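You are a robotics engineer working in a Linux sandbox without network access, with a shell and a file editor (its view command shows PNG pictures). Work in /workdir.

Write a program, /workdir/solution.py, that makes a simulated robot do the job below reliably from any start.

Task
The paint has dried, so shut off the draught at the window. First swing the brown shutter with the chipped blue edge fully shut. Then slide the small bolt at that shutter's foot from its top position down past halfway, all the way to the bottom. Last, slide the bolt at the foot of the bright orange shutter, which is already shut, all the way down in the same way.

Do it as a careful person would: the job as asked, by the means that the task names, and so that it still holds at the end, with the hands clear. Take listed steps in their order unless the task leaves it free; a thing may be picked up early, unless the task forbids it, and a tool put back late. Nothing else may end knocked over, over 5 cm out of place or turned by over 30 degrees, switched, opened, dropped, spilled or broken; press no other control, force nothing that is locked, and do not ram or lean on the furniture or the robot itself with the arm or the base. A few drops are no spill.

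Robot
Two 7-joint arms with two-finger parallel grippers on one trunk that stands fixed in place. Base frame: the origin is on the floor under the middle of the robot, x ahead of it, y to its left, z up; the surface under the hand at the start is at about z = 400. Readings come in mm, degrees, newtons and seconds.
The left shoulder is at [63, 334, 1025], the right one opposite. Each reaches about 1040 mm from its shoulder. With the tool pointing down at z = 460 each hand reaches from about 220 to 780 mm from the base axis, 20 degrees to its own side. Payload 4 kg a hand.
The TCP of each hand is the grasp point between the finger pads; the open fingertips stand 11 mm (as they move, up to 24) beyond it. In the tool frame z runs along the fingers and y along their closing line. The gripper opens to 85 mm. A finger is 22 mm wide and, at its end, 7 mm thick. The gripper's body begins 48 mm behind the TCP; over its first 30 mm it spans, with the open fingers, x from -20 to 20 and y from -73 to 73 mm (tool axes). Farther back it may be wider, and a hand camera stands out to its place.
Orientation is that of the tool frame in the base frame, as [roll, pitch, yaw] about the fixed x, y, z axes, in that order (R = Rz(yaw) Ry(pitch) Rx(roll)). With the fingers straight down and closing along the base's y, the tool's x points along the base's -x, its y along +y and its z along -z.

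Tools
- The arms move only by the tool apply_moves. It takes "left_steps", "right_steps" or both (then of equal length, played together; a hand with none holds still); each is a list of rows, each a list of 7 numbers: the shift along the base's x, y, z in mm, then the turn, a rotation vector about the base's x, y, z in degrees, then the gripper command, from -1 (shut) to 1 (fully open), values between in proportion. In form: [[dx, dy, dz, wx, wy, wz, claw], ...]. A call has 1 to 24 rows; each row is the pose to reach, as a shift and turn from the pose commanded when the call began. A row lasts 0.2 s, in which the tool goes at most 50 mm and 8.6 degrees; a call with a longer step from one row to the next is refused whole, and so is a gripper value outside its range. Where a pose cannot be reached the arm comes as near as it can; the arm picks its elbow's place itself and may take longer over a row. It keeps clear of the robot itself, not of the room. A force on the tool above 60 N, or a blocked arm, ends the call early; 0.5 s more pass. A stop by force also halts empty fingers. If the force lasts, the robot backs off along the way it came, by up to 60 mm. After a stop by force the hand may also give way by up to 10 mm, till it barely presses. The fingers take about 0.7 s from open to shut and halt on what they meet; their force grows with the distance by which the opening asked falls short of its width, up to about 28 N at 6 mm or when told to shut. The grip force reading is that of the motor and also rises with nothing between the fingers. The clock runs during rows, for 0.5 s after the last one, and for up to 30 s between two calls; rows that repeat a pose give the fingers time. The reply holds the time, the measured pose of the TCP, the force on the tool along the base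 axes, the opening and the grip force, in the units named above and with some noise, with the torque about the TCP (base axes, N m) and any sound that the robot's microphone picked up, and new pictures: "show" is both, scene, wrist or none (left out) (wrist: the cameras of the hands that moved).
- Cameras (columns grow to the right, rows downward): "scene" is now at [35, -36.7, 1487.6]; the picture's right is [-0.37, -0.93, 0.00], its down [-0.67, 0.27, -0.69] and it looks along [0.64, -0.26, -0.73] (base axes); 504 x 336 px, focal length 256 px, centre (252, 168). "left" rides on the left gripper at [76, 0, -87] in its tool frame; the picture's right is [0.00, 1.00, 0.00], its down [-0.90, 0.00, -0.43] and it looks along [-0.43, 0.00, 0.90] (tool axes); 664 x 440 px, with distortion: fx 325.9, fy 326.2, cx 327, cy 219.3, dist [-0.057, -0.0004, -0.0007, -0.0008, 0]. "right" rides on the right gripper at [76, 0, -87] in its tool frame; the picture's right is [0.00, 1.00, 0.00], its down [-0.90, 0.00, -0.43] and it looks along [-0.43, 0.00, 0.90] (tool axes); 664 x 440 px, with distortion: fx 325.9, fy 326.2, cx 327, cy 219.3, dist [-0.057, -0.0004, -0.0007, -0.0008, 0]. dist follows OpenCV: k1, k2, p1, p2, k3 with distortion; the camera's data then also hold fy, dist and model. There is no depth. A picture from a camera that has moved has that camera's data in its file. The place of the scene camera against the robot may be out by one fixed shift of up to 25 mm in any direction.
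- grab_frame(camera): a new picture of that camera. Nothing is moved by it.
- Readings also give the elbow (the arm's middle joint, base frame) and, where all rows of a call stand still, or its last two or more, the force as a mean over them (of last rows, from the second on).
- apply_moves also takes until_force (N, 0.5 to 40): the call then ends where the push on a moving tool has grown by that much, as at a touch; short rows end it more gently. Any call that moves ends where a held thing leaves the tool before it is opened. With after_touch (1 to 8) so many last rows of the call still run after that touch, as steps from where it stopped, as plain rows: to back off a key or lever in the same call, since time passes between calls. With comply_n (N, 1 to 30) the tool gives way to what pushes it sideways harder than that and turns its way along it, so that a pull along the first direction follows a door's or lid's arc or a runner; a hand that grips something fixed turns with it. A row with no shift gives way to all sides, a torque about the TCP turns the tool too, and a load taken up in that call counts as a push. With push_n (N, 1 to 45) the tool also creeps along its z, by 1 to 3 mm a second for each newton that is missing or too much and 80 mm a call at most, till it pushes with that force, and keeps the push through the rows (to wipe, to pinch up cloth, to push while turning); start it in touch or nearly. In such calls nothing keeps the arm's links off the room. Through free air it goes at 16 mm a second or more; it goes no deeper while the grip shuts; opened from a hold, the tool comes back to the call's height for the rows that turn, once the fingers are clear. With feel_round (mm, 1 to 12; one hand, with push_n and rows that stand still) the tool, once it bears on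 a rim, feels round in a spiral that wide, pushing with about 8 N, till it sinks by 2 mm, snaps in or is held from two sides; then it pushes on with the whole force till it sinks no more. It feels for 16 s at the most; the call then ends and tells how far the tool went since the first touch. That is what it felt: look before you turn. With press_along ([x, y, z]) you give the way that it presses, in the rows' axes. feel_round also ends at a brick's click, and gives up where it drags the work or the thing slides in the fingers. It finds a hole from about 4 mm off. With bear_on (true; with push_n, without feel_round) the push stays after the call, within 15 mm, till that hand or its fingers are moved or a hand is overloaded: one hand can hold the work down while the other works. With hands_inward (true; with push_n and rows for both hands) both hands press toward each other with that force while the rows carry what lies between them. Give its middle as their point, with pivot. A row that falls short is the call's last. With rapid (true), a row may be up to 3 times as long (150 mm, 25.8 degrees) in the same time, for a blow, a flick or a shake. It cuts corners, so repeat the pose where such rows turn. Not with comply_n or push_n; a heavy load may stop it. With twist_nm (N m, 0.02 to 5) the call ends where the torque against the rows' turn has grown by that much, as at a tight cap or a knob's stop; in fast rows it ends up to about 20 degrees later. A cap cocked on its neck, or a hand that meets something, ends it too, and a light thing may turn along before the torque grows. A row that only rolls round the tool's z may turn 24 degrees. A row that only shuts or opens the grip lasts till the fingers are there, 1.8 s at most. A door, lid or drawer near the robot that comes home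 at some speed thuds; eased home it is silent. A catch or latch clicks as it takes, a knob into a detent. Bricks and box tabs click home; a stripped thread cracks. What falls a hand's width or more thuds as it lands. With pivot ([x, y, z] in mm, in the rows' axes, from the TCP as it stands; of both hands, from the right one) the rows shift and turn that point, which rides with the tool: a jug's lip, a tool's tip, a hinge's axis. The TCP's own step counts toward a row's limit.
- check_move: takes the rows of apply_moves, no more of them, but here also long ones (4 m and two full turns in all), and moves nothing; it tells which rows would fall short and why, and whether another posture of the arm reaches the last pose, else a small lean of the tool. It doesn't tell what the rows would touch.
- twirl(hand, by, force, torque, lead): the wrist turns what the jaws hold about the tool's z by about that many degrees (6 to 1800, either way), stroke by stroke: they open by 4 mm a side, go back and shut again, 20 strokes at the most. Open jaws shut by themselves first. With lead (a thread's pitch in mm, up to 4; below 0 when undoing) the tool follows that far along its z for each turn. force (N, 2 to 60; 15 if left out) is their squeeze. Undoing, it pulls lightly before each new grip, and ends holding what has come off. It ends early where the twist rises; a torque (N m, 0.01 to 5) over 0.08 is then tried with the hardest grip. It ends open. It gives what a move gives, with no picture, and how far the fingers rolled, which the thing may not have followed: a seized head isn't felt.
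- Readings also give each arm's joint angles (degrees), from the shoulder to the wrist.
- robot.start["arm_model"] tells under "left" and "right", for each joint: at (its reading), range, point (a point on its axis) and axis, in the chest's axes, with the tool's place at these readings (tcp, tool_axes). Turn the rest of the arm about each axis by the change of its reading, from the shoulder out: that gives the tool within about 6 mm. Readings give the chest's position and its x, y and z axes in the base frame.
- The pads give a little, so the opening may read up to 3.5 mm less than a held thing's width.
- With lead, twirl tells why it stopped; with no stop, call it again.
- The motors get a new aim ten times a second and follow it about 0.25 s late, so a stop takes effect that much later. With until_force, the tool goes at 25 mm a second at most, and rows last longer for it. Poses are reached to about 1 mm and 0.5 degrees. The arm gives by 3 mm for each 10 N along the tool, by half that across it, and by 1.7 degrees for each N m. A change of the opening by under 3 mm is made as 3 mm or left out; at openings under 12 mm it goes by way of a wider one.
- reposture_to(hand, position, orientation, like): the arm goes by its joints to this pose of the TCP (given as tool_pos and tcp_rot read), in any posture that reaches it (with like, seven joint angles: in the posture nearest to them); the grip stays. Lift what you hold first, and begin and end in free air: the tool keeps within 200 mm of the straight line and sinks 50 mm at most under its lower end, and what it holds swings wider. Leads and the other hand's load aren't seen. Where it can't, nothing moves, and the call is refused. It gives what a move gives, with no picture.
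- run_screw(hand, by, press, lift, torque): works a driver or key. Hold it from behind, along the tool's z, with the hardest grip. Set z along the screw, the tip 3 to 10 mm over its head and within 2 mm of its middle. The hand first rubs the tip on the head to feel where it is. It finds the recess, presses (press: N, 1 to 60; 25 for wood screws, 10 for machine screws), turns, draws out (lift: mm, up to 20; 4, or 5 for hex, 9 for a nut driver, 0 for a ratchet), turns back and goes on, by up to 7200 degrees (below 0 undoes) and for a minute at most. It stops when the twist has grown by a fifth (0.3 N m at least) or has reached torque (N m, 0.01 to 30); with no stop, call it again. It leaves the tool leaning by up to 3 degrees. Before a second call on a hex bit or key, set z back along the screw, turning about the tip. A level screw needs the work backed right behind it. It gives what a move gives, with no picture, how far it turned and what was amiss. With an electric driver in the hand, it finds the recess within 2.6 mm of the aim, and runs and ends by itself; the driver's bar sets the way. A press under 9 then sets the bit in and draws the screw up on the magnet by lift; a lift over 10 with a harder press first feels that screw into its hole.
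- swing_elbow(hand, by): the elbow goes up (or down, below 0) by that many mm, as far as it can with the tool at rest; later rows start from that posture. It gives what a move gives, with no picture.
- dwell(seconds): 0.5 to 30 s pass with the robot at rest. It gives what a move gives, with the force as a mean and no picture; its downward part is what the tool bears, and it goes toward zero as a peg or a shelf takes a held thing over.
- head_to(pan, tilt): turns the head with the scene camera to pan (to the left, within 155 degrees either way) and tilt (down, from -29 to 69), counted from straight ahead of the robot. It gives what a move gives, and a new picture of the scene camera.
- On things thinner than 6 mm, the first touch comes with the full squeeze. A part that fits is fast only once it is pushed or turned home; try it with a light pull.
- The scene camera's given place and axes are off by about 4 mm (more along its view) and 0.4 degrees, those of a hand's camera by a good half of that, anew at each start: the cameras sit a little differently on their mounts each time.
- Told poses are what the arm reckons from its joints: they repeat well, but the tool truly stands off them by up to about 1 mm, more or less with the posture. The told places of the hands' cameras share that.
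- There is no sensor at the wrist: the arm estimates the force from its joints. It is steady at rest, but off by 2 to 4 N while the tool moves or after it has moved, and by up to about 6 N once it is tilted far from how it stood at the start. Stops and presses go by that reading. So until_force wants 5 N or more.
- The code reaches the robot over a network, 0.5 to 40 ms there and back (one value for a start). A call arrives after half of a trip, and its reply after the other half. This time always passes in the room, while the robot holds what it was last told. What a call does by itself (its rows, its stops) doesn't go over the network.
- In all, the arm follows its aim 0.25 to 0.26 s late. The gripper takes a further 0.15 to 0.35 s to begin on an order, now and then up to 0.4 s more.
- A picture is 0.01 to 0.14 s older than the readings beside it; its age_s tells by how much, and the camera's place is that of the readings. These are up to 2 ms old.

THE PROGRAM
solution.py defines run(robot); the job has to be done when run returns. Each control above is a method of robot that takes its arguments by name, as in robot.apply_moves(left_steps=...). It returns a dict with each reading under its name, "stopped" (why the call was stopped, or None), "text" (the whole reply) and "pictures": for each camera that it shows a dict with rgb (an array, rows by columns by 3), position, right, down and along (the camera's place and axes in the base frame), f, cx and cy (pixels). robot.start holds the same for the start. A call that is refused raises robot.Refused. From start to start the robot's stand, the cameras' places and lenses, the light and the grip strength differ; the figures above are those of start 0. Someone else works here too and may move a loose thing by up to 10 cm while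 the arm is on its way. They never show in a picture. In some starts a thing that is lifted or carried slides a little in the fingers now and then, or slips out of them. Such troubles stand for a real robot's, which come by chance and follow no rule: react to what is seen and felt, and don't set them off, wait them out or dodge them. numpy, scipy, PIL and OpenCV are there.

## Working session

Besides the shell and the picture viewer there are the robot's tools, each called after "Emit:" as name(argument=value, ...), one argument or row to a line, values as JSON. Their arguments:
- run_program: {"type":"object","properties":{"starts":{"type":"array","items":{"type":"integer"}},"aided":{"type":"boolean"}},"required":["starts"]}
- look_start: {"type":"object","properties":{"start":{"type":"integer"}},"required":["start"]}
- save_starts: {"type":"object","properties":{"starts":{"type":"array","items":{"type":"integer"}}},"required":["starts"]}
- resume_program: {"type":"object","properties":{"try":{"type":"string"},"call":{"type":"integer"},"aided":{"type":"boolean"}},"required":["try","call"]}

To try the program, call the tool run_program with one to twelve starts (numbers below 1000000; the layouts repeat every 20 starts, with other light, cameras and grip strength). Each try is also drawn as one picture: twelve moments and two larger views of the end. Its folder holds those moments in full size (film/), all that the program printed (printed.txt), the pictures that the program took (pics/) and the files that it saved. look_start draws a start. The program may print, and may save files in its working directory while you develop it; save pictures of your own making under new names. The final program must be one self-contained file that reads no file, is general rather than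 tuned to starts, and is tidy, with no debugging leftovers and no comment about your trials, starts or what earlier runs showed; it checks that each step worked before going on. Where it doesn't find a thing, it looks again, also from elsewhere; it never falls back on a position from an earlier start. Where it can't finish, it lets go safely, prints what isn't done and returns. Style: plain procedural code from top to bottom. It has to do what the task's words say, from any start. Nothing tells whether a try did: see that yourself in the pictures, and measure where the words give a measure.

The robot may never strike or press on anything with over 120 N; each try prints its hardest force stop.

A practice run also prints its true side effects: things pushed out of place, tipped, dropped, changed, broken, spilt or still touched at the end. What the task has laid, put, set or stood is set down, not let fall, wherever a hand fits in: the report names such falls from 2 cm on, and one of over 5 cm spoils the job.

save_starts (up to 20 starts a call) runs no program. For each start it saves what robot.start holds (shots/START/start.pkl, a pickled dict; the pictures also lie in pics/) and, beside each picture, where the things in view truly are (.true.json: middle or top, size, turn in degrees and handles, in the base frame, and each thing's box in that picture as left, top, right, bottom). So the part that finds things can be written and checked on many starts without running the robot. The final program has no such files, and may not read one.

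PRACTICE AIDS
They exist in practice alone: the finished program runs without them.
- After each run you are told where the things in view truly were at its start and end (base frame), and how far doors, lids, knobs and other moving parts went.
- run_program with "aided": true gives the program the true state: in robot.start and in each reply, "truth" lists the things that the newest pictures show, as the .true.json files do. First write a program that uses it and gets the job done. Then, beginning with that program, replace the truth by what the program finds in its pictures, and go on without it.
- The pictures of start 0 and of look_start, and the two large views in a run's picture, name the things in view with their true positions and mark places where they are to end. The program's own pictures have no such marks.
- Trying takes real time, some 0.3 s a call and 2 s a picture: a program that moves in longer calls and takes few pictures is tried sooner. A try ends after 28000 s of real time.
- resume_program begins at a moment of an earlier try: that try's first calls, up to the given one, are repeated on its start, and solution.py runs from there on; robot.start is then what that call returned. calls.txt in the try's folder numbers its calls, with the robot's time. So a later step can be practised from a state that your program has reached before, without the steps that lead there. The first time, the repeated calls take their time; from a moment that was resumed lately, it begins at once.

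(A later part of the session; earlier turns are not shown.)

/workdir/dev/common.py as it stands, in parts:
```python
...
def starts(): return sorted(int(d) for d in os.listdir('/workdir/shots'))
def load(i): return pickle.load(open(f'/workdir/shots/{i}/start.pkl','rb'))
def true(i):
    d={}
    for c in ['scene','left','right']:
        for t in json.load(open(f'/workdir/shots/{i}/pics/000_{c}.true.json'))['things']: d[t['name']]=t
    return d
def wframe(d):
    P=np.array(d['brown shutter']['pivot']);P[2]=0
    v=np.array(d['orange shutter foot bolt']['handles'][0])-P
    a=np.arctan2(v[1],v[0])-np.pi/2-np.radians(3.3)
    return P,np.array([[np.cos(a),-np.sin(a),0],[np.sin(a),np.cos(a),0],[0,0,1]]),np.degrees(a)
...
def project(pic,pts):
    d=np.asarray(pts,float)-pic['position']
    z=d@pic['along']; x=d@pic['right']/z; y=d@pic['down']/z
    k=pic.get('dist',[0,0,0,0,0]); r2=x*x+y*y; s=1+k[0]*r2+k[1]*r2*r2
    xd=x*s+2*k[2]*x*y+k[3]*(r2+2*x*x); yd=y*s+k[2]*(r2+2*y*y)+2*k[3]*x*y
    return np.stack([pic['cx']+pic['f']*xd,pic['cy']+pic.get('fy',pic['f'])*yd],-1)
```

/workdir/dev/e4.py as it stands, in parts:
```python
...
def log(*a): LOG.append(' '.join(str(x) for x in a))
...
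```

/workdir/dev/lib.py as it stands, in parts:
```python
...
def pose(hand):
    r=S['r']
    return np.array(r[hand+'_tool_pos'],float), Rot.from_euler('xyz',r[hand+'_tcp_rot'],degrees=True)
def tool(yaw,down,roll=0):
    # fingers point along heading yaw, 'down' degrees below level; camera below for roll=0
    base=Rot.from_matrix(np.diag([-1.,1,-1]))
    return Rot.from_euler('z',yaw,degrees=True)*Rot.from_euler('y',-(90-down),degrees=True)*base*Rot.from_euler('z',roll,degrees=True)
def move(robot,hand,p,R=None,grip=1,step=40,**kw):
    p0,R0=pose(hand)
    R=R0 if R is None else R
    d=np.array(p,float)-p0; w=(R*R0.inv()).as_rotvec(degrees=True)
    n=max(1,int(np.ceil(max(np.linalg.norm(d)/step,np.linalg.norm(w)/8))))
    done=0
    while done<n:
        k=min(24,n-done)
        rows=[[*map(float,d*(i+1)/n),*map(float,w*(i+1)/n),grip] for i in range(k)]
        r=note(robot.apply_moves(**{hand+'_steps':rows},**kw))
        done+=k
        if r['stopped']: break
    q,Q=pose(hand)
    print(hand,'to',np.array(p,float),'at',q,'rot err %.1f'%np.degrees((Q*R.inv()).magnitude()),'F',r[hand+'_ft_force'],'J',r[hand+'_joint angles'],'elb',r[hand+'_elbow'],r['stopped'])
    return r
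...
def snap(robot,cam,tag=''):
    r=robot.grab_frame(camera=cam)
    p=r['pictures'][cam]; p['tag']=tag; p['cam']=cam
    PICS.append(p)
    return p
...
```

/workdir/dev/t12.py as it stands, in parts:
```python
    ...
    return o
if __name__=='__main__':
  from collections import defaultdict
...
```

```bash
cd /workdir; cat > dev/main.py <<'E'
"""Shut the brown shutter, then slide down its foot bolt and that of the orange shutter.

All is done with the shut fingertips. Places at the window are given in its own frame (mm):
x into the wall from the face of the shut shutters, y to the left, z up from the sill.
"""
import cv2
import numpy as np
from scipy import ndimage
from scipy.spatial.transform import Rotation

SIDE = {"left": 1, "right": -1}
SHUT = -1.0             # gripper command
TIP = 24.0              # the shut fingertips stand this far beyond the TCP
DIP = 55.0              # degrees below level that the fingers point while working
GUARD = 15.0            # N; ends a move close to the window that should meet nothing
MAX_PUSH = 42.0         # N; the most that is put on a bolt

KNOB_RADIUS = 7.0
KNOB_HEIGHT = 90.0      # middle of the band over the sill that is searched for a foot bolt's knob
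KNOB_STAND_OFF = 30.0   # about how far a knob stands off its shutter
LEAST_TRAVEL = 16.0     # a bolt that stops sooner is stuck, not home
ZOOM = 1.6              # pixels to the mm in the close-ups of a knob

readings = {}


class NotDone(Exception):
    """A step that could not be carried out."""


# ---------------------------------------------------------------- frames

def yaw_axes(yaw):
    """Rows: ahead, left and up for this heading."""
    return Rotation.from_euler("z", yaw, degrees=True).as_matrix().T


def to_base(window, points):
    return window["origin"] + np.asarray(points, float) @ window["axes"]


def to_window(window, points):
    return (np.asarray(points, float) - window["origin"]) @ window["axes"].T


def shoulder(hand):
    return np.array([63.0, 334.0 * SIDE[hand], 1025.0])


def pointing(heading, dip):
    """Fingers along the heading, dip degrees below level, with the camera on the near side."""
    return Rotation.from_euler("xyz", [180, 90 - dip, heading + 180], degrees=True)


def working_pose(window, tip):
    """Position and rotation of the TCP that put the fingertips at this place of the window."""
    rotation = pointing(window["yaw"], DIP)
    return to_base(window, tip) - rotation.apply([0, 0, TIP]), rotation


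# ---------------------------------------------------------------- moving

def pose(hand):
    rotation = Rotation.from_euler("xyz", readings[hand + "_tcp_rot"], degrees=True)
    return np.array(readings[hand + "_tool_pos"], float), rotation


def tip_place(hand, window):
    position, rotation = pose(hand)
    return to_window(window, position + rotation.apply([0, 0, TIP]))


def way_to(hand, position, rotation):
    """Shift and turn from where the hand is to this pose."""
    here, facing = pose(hand)
    return np.concatenate([position - here, (rotation * facing.inv()).as_rotvec(degrees=True)])


def as_rows(ways):
    return [[*map(float, way), SHUT] for way in ways]


def play(robot, hand, ways, **options):
    """Run these rows; tells whether a force ended them early."""
    readings.update(robot.apply_moves(**{hand + "_steps": as_rows(ways)}, **options))
    return readings["stopped"] is not None


def move(robot, hand, position, rotation, step=35.0, **options):
    """Go straight to a pose and settle there; tells whether a force ended the move early."""
    way = way_to(hand, position, rotation)
    count = int(max(np.linalg.norm(way[:3]) / step, np.linalg.norm(way[3:]) / 7)) + 1
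    for done in range(0, count, 22):
        rows = min(22, count - done)
        shares = [*range(1, rows + 1)] + [rows, rows] * (done + rows == count)
        if play(robot, hand, [way * share / count for share in shares], **options):
            return True
    return False


def reach(robot, hand, window, tip, slack=5.0, **options):
    """Bring the fingertips through free air to a place at the window."""
    if move(robot, hand, *working_pose(window, tip), **options):
        raise NotDone(f"the {hand} hand met something on its way")
    if np.linalg.norm(tip_place(hand, window) - tip) > slack:
        raise NotDone(f"the {hand} arm could not reach its place")


def by_shoulder(hand, bearing):
    """A place close to the body, where the hanging hand has room to spin."""
    return shoulder(hand) + np.array([250.0, 0.0, 175.0]) @ yaw_axes(bearing)


def tuck(robot, hand):
    """Draw the hand in toward its shoulder, fingers down."""
    position, rotation = pose(hand)
    out, across = position - shoulder(hand), rotation.apply([0, 1, 0])
    bearing = np.degrees(np.arctan2(out[1], out[0]))
    heading = np.degrees(np.arctan2(-across[0], across[1]))
    move(robot, hand, by_shoulder(hand, bearing), pointing(heading, 90))


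def make_ready(robot, window, places):
    """Pick the arm nearest to these places and give it a posture from which it reaches them."""
    hand = min(SIDE, key=lambda h: np.linalg.norm(to_base(window, places[0]) - shoulder(h)))
    for either in SIDE:
        tuck(robot, either)
    inward = SIDE[hand] * (to_window(window, shoulder(hand))[1] - places[0][1])
    # The last joint works near one end of its range or the other, by the side that the work is on.
    for wind in (1, -1) if inward > -40 else (-1, 1):
        bearing = window["yaw"] - SIDE[hand] * wind * 45
        try:
            readings.update(robot.reposture_to(
                hand=hand, position=by_shoulder(hand, bearing).tolist(),
                orientation=pointing(window["yaw"], 90).as_euler("xyz", degrees=True).tolist(),
                like=[float(-SIDE[hand] * bearing), -10, 0, 85, 0, 105, wind * 135]))
        except robot.Refused:
            continue
        if readings["stopped"]:
            raise NotDone(f"the {hand} arm met something while changing its posture")
        rows = as_rows(way_to(hand, *working_pose(window, place)) for place in places)
        if f"{hand} hand would fall short" not in robot.check_move(**{hand + "_steps": rows}):
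            return hand
    raise NotDone(f"the {hand} arm has no posture for this step")


# ---------------------------------------------------------------- seeing in depth

def as_view(picture):
    """The undistorted picture, with the camera's place and its projection matrix."""
    lens = np.array([[picture["f"], 0, picture["cx"]],
                     [0, picture.get("fy", picture["f"]), picture["cy"]], [0, 0, 1]])
    rgb = cv2.undistort(picture["rgb"], lens, np.array(picture.get("dist", np.zeros(5)), float))
    rgb = rgb.astype(np.float32)
    return {"colour": np.log(cv2.GaussianBlur(rgb, (0, 0), 1) + 4), "grey": np.log(rgb.mean(2) + 10),
            "eye": np.array(picture["position"], float),
            "matrix": lens @ np.array([picture["right"], picture["down"], picture["along"]])}


def take_view(robot, hand):
    return as_view(robot.grab_frame(camera=hand)["pictures"][hand])


def pixel_rays(view):
    rows, columns = np.indices(view["grey"].shape)
    return np.dstack([columns, rows, np.ones_like(rows)]) @ np.linalg.inv(view["matrix"]).T


def point_cloud(views, near, far):
    """Points (base frame) and colours of the first view's pixels that the others match well."""
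    def patch(image):
        return cv2.blur(image, (11, 11))

    first = views[0]
    details = [cv2.GaussianBlur(v["grey"], (0, 0), 0.8) - cv2.GaussianBlur(v["grey"], (0, 0), 4)
               for v in views]
    own, own_power = details[0], patch(details[0] ** 2)
    nearness = np.linspace(1 / far, 1 / near, 110)
    match = np.zeros((len(nearness), *own.shape), np.float32)
    for view, detail in zip(views[1:], details[1:]):
        turn = view["matrix"] @ np.linalg.inv(first["matrix"])
        parallax = np.outer(view["matrix"] @ (first["eye"] - view["eye"]), [0, 0, 1])
        for level, amount in enumerate(nearness):
            other = cv2.warpPerspective(detail, turn + amount * parallax, own.shape[::-1],
                                        flags=cv2.INTER_LINEAR | cv2.WARP_INVERSE_MAP)
            match[level] += patch(own * other) / np.sqrt(own_power * patch(other ** 2) + 1e-10)
    best = match.argmax(0).clip(1, len(nearness) - 2)
    before, peak, after = (np.take_along_axis(match, best[None] + k, 0)[0] for k in (-1, 0, 1))
    sure = (peak > 0.8 * (len(views) - 1)) & (peak > before) & (peak > after)
    between = 0.5 * (before - after)[sure] / (before - 2 * peak + after)[sure]
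    depth = 1 / (nearness[best[sure]] + (nearness[1] - nearness[0]) * between)
    return first["eye"] + pixel_rays(first)[sure] * depth[:, None], first["colour"][sure]


def densest(values, width):
    """The middle of the most crowded stretch of this width, and how many values lie in it."""
    if len(values) == 0:
        return 0.0, 0
    values = np.sort(values)
    counts = np.searchsorted(values, values + width) - np.arange(len(values))
    first = counts.argmax()
    return np.median(values[first:first + counts[first]]), counts[first]


# ---------------------------------------------------------------- finding the window

def rough_heading(start):
    """The hand that sees most of the painted shutters, and the direction in which it sees them."""
    heading = start["head pan, tilt"][0]
    hand, most = "left" if heading >= 0 else "right", 1000
    for camera in SIDE:
        view = as_view(start["pictures"][camera])
        red, green, blue = cv2.GaussianBlur(view["colour"], (0, 0), 2).transpose(2, 0, 1)
        paint = (green - blue > 0.3) & (red - green > 0.35) & (red > np.log(100))
        paint = cv2.morphologyEx(paint.astype(np.uint8), cv2.MORPH_OPEN, np.ones((25, 25))) > 0
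        if paint.sum() > most:
            ray = pixel_rays(view)[paint].mean(0)
            hand, most, heading = camera, paint.sum(), np.degrees(np.arctan2(ray[1], ray[0]))
    return hand, heading


def window_frame(points, heading):
    """The frame given by the sill and the plane of the shut shutters, or None."""
    sill, count = densest(points[:, 2], 10)
    above = points[points[:, 2] > sill + 35]
    if min(count, len(above)) < 3000:
        return None
    yaw = max(heading + np.arange(-70, 71), key=lambda a: densest(above[::10] @ yaw_axes(a)[0], 16)[1])
    x, y, _ = (above @ yaw_axes(yaw).T).T
    flat = np.abs(x - densest(x, 16)[0]) < 14
    if flat.sum() < 3000:
        return None
    yaw -= np.degrees(np.arctan(np.polyfit(y[flat], x[flat], 1)[0]))
    axes = yaw_axes(yaw)
    depth = np.median(above[flat] @ axes[0])
    return {"yaw": float(yaw), "axes": axes, "origin": np.array([depth, 0, sill]) @ axes}


def orange_span(points, colours):
    """From where to where along the wall the most orange of the shut shutters reaches, or None."""
    face = (np.abs(points[:, 0]) < 14) & (points[:, 2] > 35) & (colours[:, 0] > np.log(80))
    strip = np.floor(points[face, 1] / 10)
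    warmth = colours[face, 1] - colours[face, 2]
    strips, counts = np.unique(strip, return_counts=True)
    strips = strips[counts >= 15]
    if len(strips) < 25:
        return None
    tone = ndimage.median_filter([np.median(warmth[strip == s]) for s in strips], 5)
    labels, _ = ndimage.label(tone > np.sort(tone)[-10] - 0.06)
    orange = strips[labels == np.bincount(labels)[1:].argmax() + 1]
    span = 10 * np.array([orange[0], orange[-1] + 1])
    whole = strips[0] < orange[0] or strips[-1] > orange[-1]
    return span if whole and 200 < span[1] - span[0] < 600 else None


def blue_edge(points, colours):
    """The middle of the upright blue strip that stands out in front of the shut shutters, or None."""
    red, green, blue = colours.T
    found = points[(blue > red) & (green > red) & (blue > np.log(80))
                   & (points[:, 0] < -15) & (points[:, 2] > 35)]
    found = found[np.abs(found[:, 1] - densest(found[:, 1], 20)[0]) < 15]
    _, counts = np.unique(found[:, 2] // 10, return_counts=True)
    return np.median(found, axis=0) if (counts >= 10).sum() >= 6 else None


def survey(robot):
    """Find the window, the brown shutter's free edge and where to look for the two bolts."""
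    hand, heading = rough_heading(robot.start)
    tuck(robot, "right" if hand == "left" else "left")
    home = pose(hand)[0] - [0, 0, 60]
    for turn, shift in ((0, [0, 0, 0]), (0, [-30, 90, 0]), (0, [-30, -90, 30]),
                        (35, [-30, 0, 0]), (-35, [-30, 0, 0])):
        views = []
        for offset in ([0, 0, 0], [0, -50, 0], [0, 0, 60]):
            place = home + np.add(shift, offset) @ yaw_axes(heading)
            if move(robot, hand, place, pointing(heading + turn, 52)):
                raise NotDone(f"the {hand} hand met something while looking round")
            views.append(take_view(robot, hand))
        points, colours = point_cloud(views, 250, 1200)
        window = window_frame(points, heading + turn)
        if window is None:
            continue
        points = to_window(window, points)
        span, edge = orange_span(points, colours), blue_edge(points, colours)
        if span is None or edge is None:
            continue
        # The brown shutter's hinge lies away from the orange one; each bolt sits by a free edge.
        hingeward = np.sign(edge[1] - span.mean())
        far_side = span[1] if hingeward < 0 else span[0]
        window.update(edge=edge, hingeward=hingeward,
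                      brown_bolt=edge[1] + 20 * hingeward, orange_bolt=far_side + 20 * hingeward)
        return window
    raise NotDone("the shutters were not found")


# ---------------------------------------------------------------- finding a knob

def look_at_foot(robot, hand, window, y, sideways, height=155.0):
    """Close views of the shutters' foot from a row of places, and the points seen from its middle."""
    views = []
    for shift in sideways:
        reach(robot, hand, window, [-70, y + shift, height], slack=40, until_force=GUARD)
        views.append(take_view(robot, hand))
    middle = len(views) // 2
    points, _ = point_cloud([views[middle], views[middle - 1], views[middle + 1]], 120, 400)
    return views, to_window(window, points)


def face_depth(points, y, half_width):
    """The x of the shutter's bottom rail around y, or None."""
    rail = (np.abs(points[:, 1] - y) < half_width) & (points[:, 2] > 25) & (points[:, 2] < 115)
    depth, count = densest(points[rail, 0], 6)
    return depth if count >= 200 else None


def close_up(view, target):
    """The view turned upright toward the target and scaled to ZOOM: its slopes and its matrix."""
    distance = np.linalg.norm(target - view["eye"])
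    along = (target - view["eye"]) / distance
    right = np.cross(along, [0, 0, 1]) / np.hypot(along[0], along[1])
    lens = np.array([[ZOOM * distance, 0, 160], [0, ZOOM * distance, 120], [0, 0, 1]])
    matrix = lens @ np.array([right, np.cross(along, right), along])
    grey = cv2.warpPerspective(view["grey"], matrix @ np.linalg.inv(view["matrix"]), (320, 240),
                               borderMode=cv2.BORDER_REPLICATE)
    slope_y, slope_x = np.gradient(cv2.GaussianBlur(grey, (0, 0), 1.2))
    size = np.sqrt(slope_x ** 2 + slope_y ** 2 + 0.004 ** 2)
    return slope_x / size, slope_y / size, matrix


def ring_mean(image, inner, outer, weight):
    """Around each pixel, the mean over a ring (in knob radii), weighted by a function of the angle."""
    y, x = np.mgrid[-15:16, -15:16]
    radius, knob = np.hypot(x, y), KNOB_RADIUS * ZOOM
    ring = np.clip(radius - inner * knob + 0.5, 0, 1) * np.clip(outer * knob - radius + 0.5, 0, 1)
    return cv2.filter2D(image, -1, ring / ring.sum() * weight(np.arctan2(y, x)))


def outline(slope_x, slope_y, inner=0.85, outer=1.1):
    """How far the slopes run like those of circles; upright and level edges count for nothing."""
    return ring_mean(4 * slope_x * slope_y, inner, outer, lambda angle: np.sin(2 * angle))


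def dome(slope_x, slope_y):
    """How far each spot is shaded like a ball: in circles, and brighter toward the middle."""
    inward = -ring_mean(slope_x, 0.3, 0.9, np.cos) - ring_mean(slope_y, 0.3, 0.9, np.sin)
    return inward.clip(0) * outline(slope_x, slope_y, 0.2, 1.05).clip(0)


def best_spot(views, window, middle, half_size, step, measure):
    """The place in a box at which the views, taken together, rate this measure highest."""
    offsets = np.meshgrid(*(np.arange(-half, half + step / 2, step) for half in half_size))
    spots = middle + np.stack(offsets, -1).reshape(-1, 3)
    places, score = to_base(window, spots), np.zeros(len(spots))
    for view in views:
        slope_x, slope_y, matrix = close_up(view, to_base(window, middle))
        u, v, w = matrix @ (places - view["eye"]).T
        score += ndimage.map_coordinates(measure(slope_x, slope_y), [v / w, u / w], order=1)
    return spots[score.argmax()], score.max() / len(views)


def knob_in(views, points, window, y):
    """The middle of the ball that stands off the shutter's foot near y, or None."""
    face = face_depth(points, y, 100)
    if face is None:
        return None
    middle = np.array([face - KNOB_STAND_OFF, y, KNOB_HEIGHT])
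    spot, _ = best_spot(views, window, middle, (10, 60, 46), 2, dome)
    spot, score = best_spot(views, window, spot, (2, 2, 2), 1, dome)
    return best_spot(views, window, spot, (5, 5, 5), 0.5, outline)[0] if score > 0.24 else None


def find_knob(robot, hand, window, y):
    """Look for a knob near y, if need be again from higher up and from farther along."""
    along = window["hingeward"]
    for shift, height in ((0, 155), (0, 185), (70 * along, 165), (-40 * along, 145)):
        views, points = look_at_foot(robot, hand, window, y + shift, (-90, -45, 0, 45, 90), height)
        knob = knob_in(views, points, window, y + shift)
        if knob is not None:
            return knob
    return None


# ---------------------------------------------------------------- the steps

def shut_shutter(robot, hand, window, push_point):
    """Ease the brown shutter home, and see that it lies level with the orange one."""
    _, y, z = push_point
    edge, hingeward = window["edge"], window["hingeward"]
    reach(robot, hand, window, [edge[0] - 110, y, z])
    for force in (9, 18, 30):
        if not move(robot, hand, *working_pose(window, [-40, y, z]), step=5, until_force=force):
            move(robot, hand, *working_pose(window, [25, y, z]), step=1.5, until_force=force)
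        stop = tip_place(hand, window)[0]
        reach(robot, hand, window, [stop - 60, y, z], slack=15)
        if stop > -35:
            _, points = look_at_foot(robot, hand, window, edge[1] - 20 * hingeward, (-45, 0, 45))
            brown = face_depth(points, edge[1] + 55 * hingeward, 55)
            orange = face_depth(points, edge[1] - 125 * hingeward, 55)
            if brown is not None and orange is not None and brown > orange - 5:
                return
            reach(robot, hand, window, [-75, y, z], until_force=GUARD)
    raise NotDone("the brown shutter was not seen to come level with its neighbour")


def press_knob(robot, hand, window, knob, top):
    """Push a knob down with the fingertips; tells whether it ended on a firm stop well below top."""
    on_knob = np.array([-3.5, 0, 6.0])
    over = knob + on_knob + [0, 0, 12]
    reach(robot, hand, window, over - [30, 0, 0], until_force=GUARD)
    if move(robot, hand, *working_pose(window, over), step=2.5, until_force=7):
        move(robot, hand, *working_pose(window, tip_place(hand, window) - [5, 0, 0]))
    play(robot, hand, np.zeros((3, 6)))
    unloaded = readings[hand + "_ft_force"][2]
    height = aimed_height = tip_place(hand, window)[2]
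    sliding, seated = 0.0, False
    for _ in range(32):
        if play(robot, hand, [[0, 0, -3, 0, 0, 0]] * 3):
            raise NotDone(f"the {hand} hand was overloaded on the knob")
        aimed_height -= 3
        before, height = height, tip_place(hand, window)[2]
        push = readings[hand + "_ft_force"][2] - unloaded
        if before - height > 1.5:
            sliding = push
        travel = top + on_knob[2] - height
        seated = travel > LEAST_TRAVEL and push > max(26, sliding + 12)
        if seated or push > MAX_PUSH or travel > 40:
            break
    # The arm has given way under the push, so its aim is first raised to where the hand is.
    rise = height - aimed_height + 4
    play(robot, hand, [[0, 0, rise * share, 0, 0, 0] for share in (0.25, 0.5, 0.75, 1, 1)])
    reach(robot, hand, window, tip_place(hand, window) + [-35, 0, 20], slack=15)
    return seated


def lower_bolt(robot, hand, window, y):
    """Slide the foot bolt near y down to its stop, and see that it has stayed there."""
    reach(robot, hand, window, [-120, y, 175])
    knob = find_knob(robot, hand, window, y)
    if knob is None:
        raise NotDone("the bolt's knob was not found")
    top = knob[2]
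    for deeper in (0, 4, -4, 0):
        seated = press_knob(robot, hand, window, knob + [deeper, 0, 0], top)
        seen = find_knob(robot, hand, window, knob[1])
        if seated and (seen is None or seen[2] < top - LEAST_TRAVEL):
            return
        if seen is not None:
            knob, top = seen, max(top, seen[2])
    raise NotDone("the bolt did not go down to its stop")


def bolt_places(y):
    """The places that an arm has to reach for a bolt near y."""
    return [[-120, y, 175], [-30, y, 120], [-30, y, 50]]


def run(robot):
    readings.update(robot.start)
    to_do = ["shut the brown shutter", "slide its bolt down", "slide the orange shutter's bolt down"]
    try:
        window = survey(robot)

        push_point = [0, window["edge"][1] + 95 * window["hingeward"], 150]
        hand = make_ready(robot, window, [push_point] + bolt_places(window["brown_bolt"]))
        shut_shutter(robot, hand, window, push_point)
        print("Done:", to_do.pop(0))

        lower_bolt(robot, hand, window, window["brown_bolt"])
        print("Done:", to_do.pop(0))

        hand = make_ready(robot, window, bolt_places(window["orange_bolt"]))
        lower_bolt(robot, hand, window, window["orange_bolt"])
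        print("Done:", to_do.pop(0))
    except (NotDone, robot.Refused) as trouble:
        print(f"Stopped, as {trouble}. Not done: {'; '.join(to_do)}.")
    for hand in SIDE:
        tuck(robot, hand)
E
cd dev; cat > t17.py <<'E'
from common import *
import main as M,glob
from lib import tool
np.set_printoptions(precision=2)
print((M.pointing(20,55)*tool(20,55).inv()).magnitude(),M.yaw_axes(30))
for i in starts():
    s=load(i);P,R,a=wframe(true(i));h,hd=M.rough_heading(s)
    if h!='left' or abs(hd-a)>7: print(i,h,hd-a)
for f in sorted(glob.glob('../runs/009_start*/pics.pkl')+glob.glob('../runs/010_start*/pics.pkl')):
    PI,T=pickle.load(open(f,'rb'));P,R,a=wframe(T)
    V=lambda t:[M.as_view(p) for p in PI if p['tag']==t]
    X,C=M.point_cloud(V('first'),250,1200);w=M.window_frame(X,a+5);Q=M.to_window(w,X)
    t=lambda q:(M.to_base(w,q)-P)@R
    sp,e=M.orange_span(Q,C),M.blue_edge(Q,C)
    print(f[12:-9],'%.1f'%(w['yaw']-a),t([0,sp[0],0]),t([0,sp[1],0]),None if e is None else t(e))
    for tag,y,z in(('brown down',356,787),('orange down',774,787),('brown near',356,812),('orange near',774,812)):
        v=V(tag);X,_=M.point_cloud([v[2],v[1],v[3]],120,400);Q=M.to_window(w,X);yw=M.to_window(w,P+R@[-45,y,z])[1]
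        o=[]
        for dy in(0,40,-40,100,-100):
            face=M.face_depth(Q,yw+dy,100);s,_=M.best_spot(v,w,np.array([face-30,yw+dy,90]),(10,60,46),2,M.dome);s,sc=M.best_spot(v,w,s,(2,2,2),1,M.dome);o.append(sc)
        k=M.knob_in(v,Q,w,yw)
        print('   ',tag,np.array(o),None if k is None else t(k)-[-45,y,z])
E
time python t17.py
```

```text
1.6004645656917941e-16 [[ 0.87  0.5   0.  ]
 [-0.5   0.87  0.  ]
 [ 0.    0.    1.  ]]
6 left 8.05819704256287
34 left 7.279023337922307
37 left 7.711418985845178
45 left -7.389522083660849
47 left 7.632249183802086
start17 0.0 [-12.63 482.55 721.42] [-12.85 792.55 721.42] [ -94.86  378.15 1012.17]
    brown down [0.4  0.4  0.39 0.18 0.16] [-5.53  1.5   6.92]
    orange down [0.56 0.56 0.56 0.15 0.13] [-1.88 -0.    3.42]
    brown near [0.17 0.17 0.16 0.15 0.15] None
    orange near [0.38 0.38 0.38 0.12 0.16] [-2.61 -0.5   2.92]
start3 -0.0 [-11.1  438.43 722.01] [-10.9  788.43 722.01] None
    brown down [0.43 0.44 0.43 0.18 0.19] [ 1.78 -2.    2.51]
    orange down [0.53 0.53 0.53 0.14 0.17] [-0.72 -3.    2.51]
    brown near [0.18 0.19 0.19 0.18 0.16] None
    orange near [0.35 0.35 0.35 0.14 0.17] [-0.79 -3.    2.51]
start10 0.7 [ -4.43 487.64 715.05] [ -8.24 787.62 715.05] [-81.25 379.17 931.43]
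    brown down [0.4  0.39 0.39 0.16 0.16] [-3.41  0.46  2.55]
    orange down [0.55 0.55 0.55 0.13 0.14] [ 5.27  0.57 -1.95]
    brown near [0.2  0.2  0.2  0.13 0.16] None
    orange near [0.37 0.37 0.37 0.13 0.17] [ 4.82  0.56 -1.95]
start1009 0.1 [ -7.4  451.43 718.65] [ -8.06 781.43 718.65] [-92.43 373.83 968.72]
    brown down [0.42 0.41 0.42 0.16 0.16] [-2.3   0.5   1.65]
    orange down [0.55 0.55 0.55 0.09 0.17] [ 2.33 -2.5  -0.35]
    brown near [0.16 0.16 0.16 0.15 0.15] None
    orange near [0.34 0.34 0.34 0.16 0.16] [ 2.57 -2.99 -0.85]
start1016 0.7 [-13.11 482.7  721.6 ] [-16.71 792.68 721.6 ] None
    brown down [0.42 0.41 0.41 0.16 0.16] [ 2.44 -1.97 -3.4 ]
    orange down [0.5  0.51 0.51 0.12 0.15] [-5.96  1.93  0.6 ]
    brown near [0.18 0.18 0.19 0.14 0.18] None
    orange near [0.32 0.32 0.32 0.13 0.15] [-5.55  1.94  0.6 ]
start37 -0.1 [ -5.47 460.24 718.73] [ -4.79 790.24 718.73] [-82.23 376.95 965.19]
    brown down [0.37 0.37 0.37 0.16 0.16] [-4.14  1.51  6.73]
    orange down [0.56 0.56 0.56 0.14 0.18] [ 1.36 -1.    1.73]
    brown near [0.16 0.16 0.16 0.15 0.13] None
    orange near [0.37 0.37 0.37 0.12 0.17] [ 1.04 -1.    1.23]
start6 0.3 [ -7.08 454.78 720.19] [ -8.61 784.78 720.19] [-86.52 376.42 963.27]
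    brown down [0.37 0.37 0.37 0.15 0.18] [ 0.08 -0.5   1.69]
    orange down [0.55 0.55 0.55 0.13 0.18] [-5.17  1.48  5.19]
    brown near [0.16 0.15 0.16 0.18 0.16] None
    orange near [0.4  0.4  0.39 0.14 0.18] [ 0.63 -1.    0.19]
start7 0.8 [ -4.57 463.38 718.58] [ -9.46 793.34 718.58] [-82.16 378.87 943.71]
    brown down [0.4  0.4  0.41 0.11 0.18] [-11.98   3.32   7.08]
    orange down [0.49 0.49 0.5  0.14 0.16] [ 3.06  1.05 -0.92]
    brown near [0.18 0.18 0.17 0.18 0.15] None
    orange near [0.34 0.34 0.35 0.11 0.17] [ 3.18  1.05 -1.42]
start8 0.2 [-10.26 478.28 721.24] [-11.61 788.28 721.24] None
    brown down [0.38 0.38 0.39 0.14 0.17] [-6.72  4.97  8.74]
    orange down [0.59 0.59 0.59 0.14 0.14] [-8.23  1.96  6.24]
    brown near [0.19 0.18 0.19 0.13 0.18] None
    orange near [0.34 0.34 0.34 0.15 0.17] [-1.71 -0.51  1.74]
start9 0.3 [ -8.87 443.78 720.05] [-10.62 793.78 720.05] [-81.77 379.92 952.33]
    brown down [0.38 0.38 0.38 0.14 0.17] [-6.09  5.97  7.05]
    orange down [0.56 0.56 0.56 0.14 0.17] [-0.59  2.   -2.45]
    brown near [0.16 0.16 0.16 0.13 0.17] None
    orange near [0.33 0.33 0.34 0.14 0.18] [-1.31  1.99 -2.45]
real	1m10.085s
user	1m13.857s
sys	0m7.427s
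```

```bash
cd /workdir/dev; cat > t18.py <<'E'
from common import *
import main as M,glob
np.set_printoptions(precision=2)
CASES=[]
for f in sorted(glob.glob('../runs/009_start*/pics.pkl')+glob.glob('../runs/010_start*/pics.pkl')):
    PI,T=pickle.load(open(f,'rb'));P,R,a=wframe(T)
    w={'yaw':a,'axes':R.T,'origin':P}
    for tag,y,z in(('brown down',356,787),('orange down',774,787),('brown near',356,812),('orange near',774,812)):
        v=[M.as_view(p) for p in PI if p['tag']==tag];b=np.array([-44.,y,z])
        s,_=M.best_spot(v,w,b+[0,2,2],(8,6,6),1,M.dome)
        CASES.append((tag,v,w,b,s))
def cu(view,target):
    distance = np.linalg.norm(target - view["eye"]);along = (target - view["eye"]) / distance
    right = np.cross(along, [0, 0, 1]) / np.hypot(along[0], along[1])
    lens = np.array([[1.6 * distance, 0, 40], [0, 1.6 * distance, 40], [0, 0, 1]])
    matrix = lens @ np.array([right, np.cross(along, right), along])
    return cv2.warpPerspective(view["grey"], matrix @ np.linalg.inv(view["matrix"]), (80, 80),borderMode=cv2.BORDER_REPLICATE),matrix
def refine(v,w,s,fn,half=(7,6,6)):
    G=s+np.stack(np.meshgrid(*(np.arange(-h,h+.1,.5) for h in half)),-1).reshape(-1,3);X=M.to_base(w,G);sc=0
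    for view in v:
        g,m=cu(view,M.to_base(w,s));u,vv,ww=m@(X-view['eye']).T
        sc=sc+M.ndimage.map_coordinates(fn(g),[vv/ww,u/ww],order=1)
    return G[sc.argmax()],sc.max()/len(v)
def mk(sig,hp,eps,lo,hi,c):
    def fn(g):
        b=cv2.GaussianBlur(g,(0,0),sig)
        if hp: b=b-cv2.GaussianBlur(g,(0,0),hp)
        gy,gx=np.gradient(b);n=gx*gx+gy*gy+eps**2
        return M.ring_mean(4*gx*gy/n,lo,hi,lambda t:np.sin(2*t))+c*M.ring_mean(2*(gx*gx-gy*gy)/n,lo,hi,lambda t:np.cos(2*t))
    return fn
def rep(name,E):
    E=np.array(E);o=name.ljust(36)
    for sel in([i for i,c in enumerate(CASES) if 'down' in c[0]],[i for i,c in enumerate(CASES) if 'near' in c[0]]):
        e=E[sel];o+=f' | {e.mean(0)} sd {e.std(0)} max {abs(e).max(0)}'
    print(o,flush=True)
if __name__=='__main__':
  np.set_printoptions(precision=1,floatmode='fixed',sign=' ')
  rep('dome',[s-b for _,_,_,b,s in CASES])
  for a in[(1.2,0,.004,.85,1.1,0),(1.2,0,.02,.85,1.1,0),(1.2,0,.02,.92,1.08,0),(1.,0,.02,.95,1.15,0),(1.,0,.01,.95,1.15,0),(1.,0,.004,.95,1.15,0),(1.,0,.01,.95,1.15,1),(1.,3,.004,.9,1.1,0),(1.,3,.01,.9,1.1,0),(1.,3,.01,.9,1.1,1),(1.,2,.004,.9,1.1,0),(1.,2,.004,.9,1.1,1),(1.,3,.01,.95,1.15,0),(1.,3,.02,.9,1.1,0)]:
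    rep(str(a),[refine(v,w,s,mk(*a))[0]-b for _,v,w,b,s in CASES])
E
time python t18.py
```

```text
dome                                 | [-2.9  2.4  2.7] sd [ 2.6  1.5  2.0] max [ 8.0  5.0  6.0] | [-4.7  1.9  3.0] sd [ 2.6  1.5  2.2] max [ 8.0  5.0  6.0]
(1.2, 0, 0.004, 0.85, 1.1, 0)        | [-3.4  0.9  2.8] sd [ 4.6  2.5  3.6] max [ 13.0   6.5   9.5] | [-1.9 -0.2  1.1] sd [ 3.1  1.8  2.4] max [ 8.0  4.0  7.0]
(1.2, 0, 0.02, 0.85, 1.1, 0)         | [-5.4  1.7  4.0] sd [ 4.5  2.2  3.5] max [ 13.0   6.0   9.0] | [-1.6 -0.3  1.0] sd [ 3.0  1.7  2.4] max [ 7.0  3.5  6.5]
(1.2, 0, 0.02, 0.92, 1.08, 0)        | [-4.8  1.4  3.6] sd [ 4.6  2.3  3.6] max [ 13.0   6.0   9.5] | [-1.1 -0.6  0.9] sd [ 2.7  1.6  2.0] max [ 7.0  3.0  4.0]
(1.0, 0, 0.02, 0.95, 1.15, 0)        | [-5.8  3.5  4.7] sd [ 3.3  2.4  2.6] max [ 11.5   7.0  10.0] | [-1.9 -0.5  1.3] sd [ 3.2  1.7  2.5] max [ 8.0  3.5  7.0]
(1.0, 0, 0.01, 0.95, 1.15, 0)        | [-5.5  3.1  4.5] sd [ 4.9  2.8  4.0] max [ 13.5   7.0  11.0] | [-1.9 -0.5  1.2] sd [ 3.2  1.7  2.5] max [ 8.0  3.5  7.0]
(1.0, 0, 0.004, 0.95, 1.15, 0)       | [-4.4  2.8  3.8] sd [ 5.2  2.6  4.1] max [ 13.5   6.5  10.5] | [-2.1 -0.5  1.3] sd [ 3.6  1.6  2.8] max [ 11.0   3.0   9.5]
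(1.0, 0, 0.01, 0.95, 1.15, 1)        | [-0.0  0.7  0.4] sd [ 4.2  1.7  3.3] max [ 9.0  3.0  7.5] | [-1.4 -0.7  0.9] sd [ 2.8  1.5  2.1] max [ 7.0  3.0  4.5]
(1.0, 3, 0.004, 0.9, 1.1, 0)         | [-3.1  0.1  2.5] sd [ 3.9  2.3  2.8] max [ 11.0   5.0   7.5] | [-1.4 -0.6  1.1] sd [ 2.6  1.5  1.9] max [ 7.0  3.0  4.0]
(1.0, 3, 0.01, 0.9, 1.1, 0)          | [-1.9 -0.3  1.7] sd [ 3.4  2.1  2.5] max [ 11.0   5.0   6.5] | [-1.1 -0.7  0.9] sd [ 2.7  1.5  2.0] max [ 7.0  3.0  4.0]
(1.0, 3, 0.01, 0.9, 1.1, 1)          | [-0.9 -0.5  0.9] sd [ 3.3  1.7  2.2] max [ 6.5  3.5  6.0] | [-1.1 -0.7  0.8] sd [ 2.7  1.4  2.0] max [ 7.0  3.0  4.0]
(1.0, 2, 0.004, 0.9, 1.1, 0)         | [-1.4 -0.6  1.4] sd [ 2.8  1.6  2.2] max [ 7.0  3.5  6.5] | [-1.6 -0.7  1.1] sd [ 2.7  1.5  2.1] max [ 7.0  3.0  4.5]
(1.0, 2, 0.004, 0.9, 1.1, 1)         | [-0.8 -0.6  0.8] sd [ 3.0  1.5  2.0] max [ 7.0  3.0  4.0] | [-1.1 -0.7  0.9] sd [ 2.8  1.5  2.0] max [ 7.5  3.5  4.0]
(1.0, 3, 0.01, 0.95, 1.15, 0)        | [-4.0  0.7  3.4] sd [ 3.9  2.5  2.4] max [ 12.0   5.5   7.5] | [-2.0 -0.7  1.2] sd [ 3.0  1.6  2.0] max [ 7.5  3.0  4.5]
(1.0, 3, 0.02, 0.9, 1.1, 0)          | [-1.6 -0.5  1.4] sd [ 3.4  1.7  2.3] max [ 11.0   3.5   6.5] | [-1.0 -0.7  0.9] sd [ 2.7  1.5  2.0] max [ 7.0  3.0  4.0]
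real	0m11.810s
user	0m11.061s
sys	0m1.299s
```

```bash
cd /workdir/dev; cat > t19.py <<'E'
from t18 import *
np.set_printoptions(precision=1,floatmode='fixed',sign=' ')
for eps in(.004,.008):
 for hp in(1.6,2.2):
  for r in(.9,.95,1,1.05):
    a=(1.,hp,eps,r-.08,r+.08,1);o=[refine(v,w,s,mk(*a)) for _,v,w,b,s in CASES]
    E=np.array([x[0]-c[3] for x,c in zip(o,CASES)]);d=E.reshape(-1,2,2,3);d=abs(d[:,0]-d[:,1]).max((0,1))
    print(eps,hp,r,'score %.3f min %.3f'%(np.mean([x[1] for x in o]),min(x[1] for x in o)),E.mean(0),E.std(0),abs(E).max(0),'up-down',d)
E
time python t19.py
```

```text
0.004 1.6 0.9 score 0.958 min 0.804 [-0.7 -0.1  0.9] [ 2.8  1.5  1.9] [ 7.5  3.0  4.0] up-down [ 3.0  1.0  1.5]
0.004 1.6 0.95 score 1.004 min 0.769 [-0.8 -0.5  0.8] [ 2.7  1.5  1.9] [ 7.0  3.0  4.0] up-down [ 1.0  0.5  1.0]
0.004 1.6 1 score 0.924 min 0.692 [-0.9 -0.6  0.8] [ 2.8  1.5  2.0] [ 7.0  3.0  4.0] up-down [ 3.0  0.5  1.5]
0.004 1.6 1.05 score 0.775 min 0.613 [-0.8 -0.4  0.7] [ 3.2  1.9  2.4] [ 7.0  3.5  5.5] up-down [ 4.0  4.5  3.0]
0.004 2.2 0.9 score 1.015 min 0.815 [-0.8 -0.1  0.9] [ 2.7  1.5  1.9] [ 7.0  3.0  4.0] up-down [ 2.0  1.0  1.5]
0.004 2.2 0.95 score 1.072 min 0.814 [-0.8 -0.5  0.8] [ 2.7  1.5  2.0] [ 7.0  3.0  4.0] up-down [ 1.0  0.5  0.5]
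0.004 2.2 1 score 0.983 min 0.746 [-1.1 -0.6  0.9] [ 2.7  1.5  2.0] [ 7.0  3.5  4.0] up-down [ 1.0  0.5  0.5]
0.004 2.2 1.05 score 0.834 min 0.650 [-0.5 -0.3  0.5] [ 3.4  2.0  2.1] [ 8.5  4.0  5.0] up-down [ 4.5  3.5  3.0]
0.008 1.6 0.9 score 0.848 min 0.700 [-0.5 -0.1  0.7] [ 2.8  1.5  1.9] [ 7.0  2.5  4.0] up-down [ 1.5  1.0  1.0]
0.008 1.6 0.95 score 0.900 min 0.690 [-0.8 -0.5  0.8] [ 2.8  1.5  2.0] [ 7.0  3.0  4.0] up-down [ 1.0  0.5  1.0]
0.008 1.6 1 score 0.825 min 0.628 [-0.9 -0.6  0.8] [ 2.8  1.5  2.0] [ 7.0  3.0  4.0] up-down [ 1.5  0.5  0.5]
0.008 1.6 1.05 score 0.679 min 0.551 [-0.2 -0.8  0.4] [ 3.3  1.7  2.1] [ 7.5  3.5  5.0] up-down [ 4.0  2.5  2.5]
0.008 2.2 0.9 score 0.959 min 0.763 [-0.7 -0.1  0.8] [ 2.8  1.5  1.9] [ 7.0  3.0  4.0] up-down [ 2.0  1.0  1.0]
0.008 2.2 0.95 score 1.018 min 0.773 [-0.8 -0.5  0.8] [ 2.7  1.5  2.0] [ 7.0  3.0  4.0] up-down [ 1.0  0.5  0.5]
0.008 2.2 1 score 0.931 min 0.710 [-1.0 -0.6  0.8] [ 2.7  1.5  2.0] [ 7.0  3.0  4.0] up-down [ 1.0  0.5  0.5]
0.008 2.2 1.05 score 0.776 min 0.611 [-0.3 -0.5  0.3] [ 3.3  2.0  2.1] [ 8.0  4.0  5.0] up-down [ 5.0  3.0  3.0]
real	0m12.928s
user	0m12.286s
sys	0m1.134s
```

```bash
cd /workdir/dev; cat > t20.py <<'E'
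from t18 import *
np.set_printoptions(precision=2)
fn=mk(1.,2.2,.008,.87,1.03,1)
M.KNOB_RADIUS=7
out={}
for tag,v,w,b,s in CASES:
    X,_=M.point_cloud([v[2],v[1],v[3]],120,400);face=M.face_depth(M.to_window(w,X),b[1],100)
    row=[]
    for dy,dz,half in((0,0,(10,20,20)),(45,0,(10,20,46)),(-45,0,(10,20,46)),(90,0,(10,24,46)),(-90,0,(10,24,46)),(0,38,(10,24,14)),(0,-38,(10,24,14))):
        mid=np.array([face-30,b[1]+dy,810 if dy else b[2]+dz])
        s,sc=M.best_spot(v,w,mid,half,2,M.dome);k,r=refine(v,w,s,fn,(6,5,5));row.append([sc,r,face-k[0]])
    out.setdefault(tag,[]).append(row)
for tag,r in out.items():
    r=np.array(r);print(tag,'true dome %.2f rim %.2f'%tuple(r[:,0,:2].min(0)),'standoff',r[:,0,2].min().round(1),r[:,0,2].max().round(1),'false dome',r[:,1:,0].max(0),'rim',r[:,1:,1].max(0))
E
time python t20.py
```

```text
Traceback (most recent call last):
  File "/workdir/dev/t20.py", line 10, in <module>
    mid=np.array([face-30,b[1]+dy,810 if dy else b[2]+dz])
                  ~~~~^~~
TypeError: unsupported operand type(s) for -: 'NoneType' and 'int'

real	0m6.415s
user	0m5.929s
sys	0m1.248s
```

```bash
cd /workdir/dev; sed -i 's/M.face_depth(M.to_window(w,X),b\[1\],100)/M.face_depth(M.to_window(w,X)-[0,0,720],b[1],100)/' t20.py; time python t20.py
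```

```text
brown down true dome 0.35 rim 0.78 standoff 29.0 30.5 false dome [0.1  0.15 0.15 0.18 0.09 0.1 ] rim [0.21 0.21 0.1  0.21 0.49 0.5 ]
orange down true dome 0.48 rim 0.96 standoff 28.5 30.0 false dome [0.08 0.17 0.14 0.15 0.1  0.09] rim [0.24 0.22 0.23 0.3  0.3  0.59]
brown near true dome 0.15 rim 0.81 standoff 28.5 32.0 false dome [0.11 0.17 0.14 0.17 0.11 0.11] rim [0.23 0.21 0.1  0.22 0.5  0.45]
orange near true dome 0.31 rim 1.01 standoff 29.0 30.0 false dome [0.08 0.17 0.14 0.15 0.11 0.12] rim [0.22 0.19 0.22 0.25 0.32 0.49]
real	0m46.057s
user	0m51.225s
sys	0m4.703s
```

```bash
cd /workdir/dev; cat > t21.py <<'E'
from t18 import *
import time
np.set_printoptions(precision=2)
fn=mk(1.,2.2,.008,.87,1.03,1)
def vol(v,w,mid,half,step):
    G=mid+np.stack(np.meshgrid(*(np.arange(-h,h+.1,step) for h in half)),-1).reshape(-1,3);X=M.to_base(w,G);sc=0;t=M.to_base(w,mid)
    for view in v:
        distance = np.linalg.norm(t - view["eye"]);along = (t - view["eye"]) / distance
        right = np.cross(along, [0, 0, 1]) / np.hypot(along[0], along[1])
        m = np.array([[1.6 * distance, 0, 160], [0, 1.6 * distance, 120], [0, 0, 1]])@ np.array([right, np.cross(along, right), along])
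        g=cv2.warpPerspective(view["grey"], m @ np.linalg.inv(view["matrix"]), (320, 240),borderMode=cv2.BORDER_REPLICATE)
        u,vv,ww=m@(X-view['eye']).T
        sc=sc+M.ndimage.map_coordinates(fn(g),[vv/ww,u/ww],order=1)
    return G,sc/len(v)/2
out={}
for tag,v,w,b,s in CASES:
    X,_=M.point_cloud([v[2],v[1],v[3]],120,400);face=M.face_depth(M.to_window(w,X)-[0,0,720],b[1],100)
    row=[]
    for dy in(0,45,-45):
        G,sc=vol(v,w,np.array([face-30,b[1]+dy,810]),(8,60,46),1);far=np.linalg.norm((G-b)[:,1:],axis=1)>12
        row.append([sc[~far].max(),sc[far].max(),*(G[far][sc[far].argmax()]-b)])
    out.setdefault(tag,[]).append(row)
for tag,r in out.items():
    r=np.array(r);print(tag,'true',r[:,:,0].min(0),'false',r[:,:,1].max(0),'ratio',(r[:,:,0]/r[:,:,1]).min(0),r[:3,0,2:].round().tolist())
E
time python t21.py
```

```text
brown down true [0.37 0.39 0.37] false [0.28 0.26 0.29] ratio [1.36 1.57 1.48] [[4.0, -26.0, -21.0], [8.0, 2.0, -20.0], [3.0, 4.0, -20.0]]
orange down true [0.46 0.48 0.44] false [0.26 0.24 0.24] ratio [1.88 2.09 1.86] [[-5.0, 4.0, -12.0], [1.0, -13.0, -16.0], [-1.0, 5.0, -15.0]]
brown near true [0.43 0.38 0.39] false [0.31 0.29 0.28] ratio [1.43 1.38 1.5 ] [[-2.0, 4.0, -39.0], [-3.0, 3.0, -37.0], [4.0, 7.0, -46.0]]
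orange near true [0.5  0.44 0.43] false [0.26 0.24 0.26] ratio [2.   1.85 1.81] [[-7.0, 4.0, -37.0], [2.0, -13.0, -42.0], [-3.0, 5.0, -41.0]]
real	0m51.867s
user	0m58.693s
sys	0m7.229s
```

```bash
cd /workdir/dev; cat > t22.py <<'E'
from t18 import *
np.set_printoptions(precision=2)
fn=mk(1.,2.2,.008,.87,1.03,1)
def dm(g):
    sy,sx=np.gradient(cv2.GaussianBlur(g,(0,0),1.2));n=np.sqrt(sx**2+sy**2+.004**2);sx,sy=sx/n,sy/n
    inw=(-M.ring_mean(sx,.3,.9,np.cos)-M.ring_mean(sy,.3,.9,np.sin)).clip(0)
    return inw,M.outline(sx,sy,.2,1.05).clip(0)
def vol(v,w,mid,half,step):
    G=mid+np.stack(np.meshgrid(*(np.arange(-h,h+.1,step) for h in half)),-1).reshape(-1,3);X=M.to_base(w,G);sc=0;t=M.to_base(w,mid)
    for view in v:
        distance = np.linalg.norm(t - view["eye"]);along = (t - view["eye"]) / distance
        right = np.cross(along, [0, 0, 1]) / np.hypot(along[0], along[1])
        m = np.array([[1.6 * distance, 0, 160], [0, 1.6 * distance, 120], [0, 0, 1]])@ np.array([right, np.cross(along, right), along])
        g=cv2.warpPerspective(view["grey"], m @ np.linalg.inv(view["matrix"]), (320, 240),borderMode=cv2.BORDER_REPLICATE)
        u,vv,ww=m@(X-view['eye']).T;inw,ds=dm(g)
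        sc=sc+np.array([M.ndimage.map_coordinates(a,[vv/ww,u/ww],order=1) for a in(fn(g)/2,inw*ds,inw,ds)])
    return G,sc/len(v)
out={}
for tag,v,w,b,s in CASES:
    X,_=M.point_cloud([v[2],v[1],v[3]],120,400);face=M.face_depth(M.to_window(w,X)-[0,0,720],b[1],100)
    for dy in(0,45,-45):
        G,(rim,dome,inw,ds)=vol(v,w,np.array([face-30,b[1]+dy,810]),(8,60,46),1);far=np.linalg.norm((G-b)[:,1:],axis=1)>12
        for k,sc in dict(sum=rim+dome,sum2=rim+2*dome,prod=rim.clip(0)*dome,rinw=rim+.5*inw,rds=rim+ds,pinw=rim.clip(0)*inw).items():
            out.setdefault((k,tag),[]).append([sc[~far].max(),sc[far].max()])
for tag,r in sorted(out.items()):
    r=np.array(r);print(tag,'true %.3f false %.3f ratio %.2f'%(r[:,0].min(),r[:,1].max(),(r[:,0]/r[:,1]).min()))
E
time python t22.py
```

```text
('pinw', 'brown down') true 0.221 false 0.081 ratio 2.84
('pinw', 'brown near') true 0.123 false 0.064 ratio 2.26
('pinw', 'orange down') true 0.314 false 0.080 ratio 4.24
('pinw', 'orange near') true 0.242 false 0.075 ratio 4.03
('prod', 'brown down') true 0.111 false 0.031 ratio 3.62
('prod', 'brown near') true 0.044 false 0.014 ratio 3.35
('prod', 'orange down') true 0.178 false 0.030 ratio 6.32
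('prod', 'orange near') true 0.102 false 0.016 ratio 9.06
('rds', 'brown down') true 0.737 false 0.504 ratio 1.53
('rds', 'brown near') true 0.551 false 0.481 ratio 1.28
('rds', 'orange down') true 0.937 false 0.419 ratio 2.27
('rds', 'orange near') true 0.739 false 0.405 ratio 2.18
('rinw', 'brown down') true 0.667 false 0.409 ratio 1.66
('rinw', 'brown near') true 0.517 false 0.393 ratio 1.47
('rinw', 'orange down') true 0.797 false 0.401 ratio 2.00
('rinw', 'orange near') true 0.696 false 0.390 ratio 2.02
('sum', 'brown down') true 0.673 false 0.356 ratio 1.89
('sum', 'brown near') true 0.451 false 0.312 ratio 1.64
('sum', 'orange down') true 0.864 false 0.348 ratio 2.54
('sum', 'orange near') true 0.640 false 0.295 ratio 2.67
('sum2', 'brown down') true 1.012 false 0.568 ratio 1.84
('sum2', 'brown near') true 0.598 false 0.394 ratio 1.64
('sum2', 'orange down') true 1.337 false 0.548 ratio 2.63
('sum2', 'orange near') true 0.938 false 0.379 ratio 2.90
real	1m1.136s
user	1m32.512s
sys	0m6.956s
```

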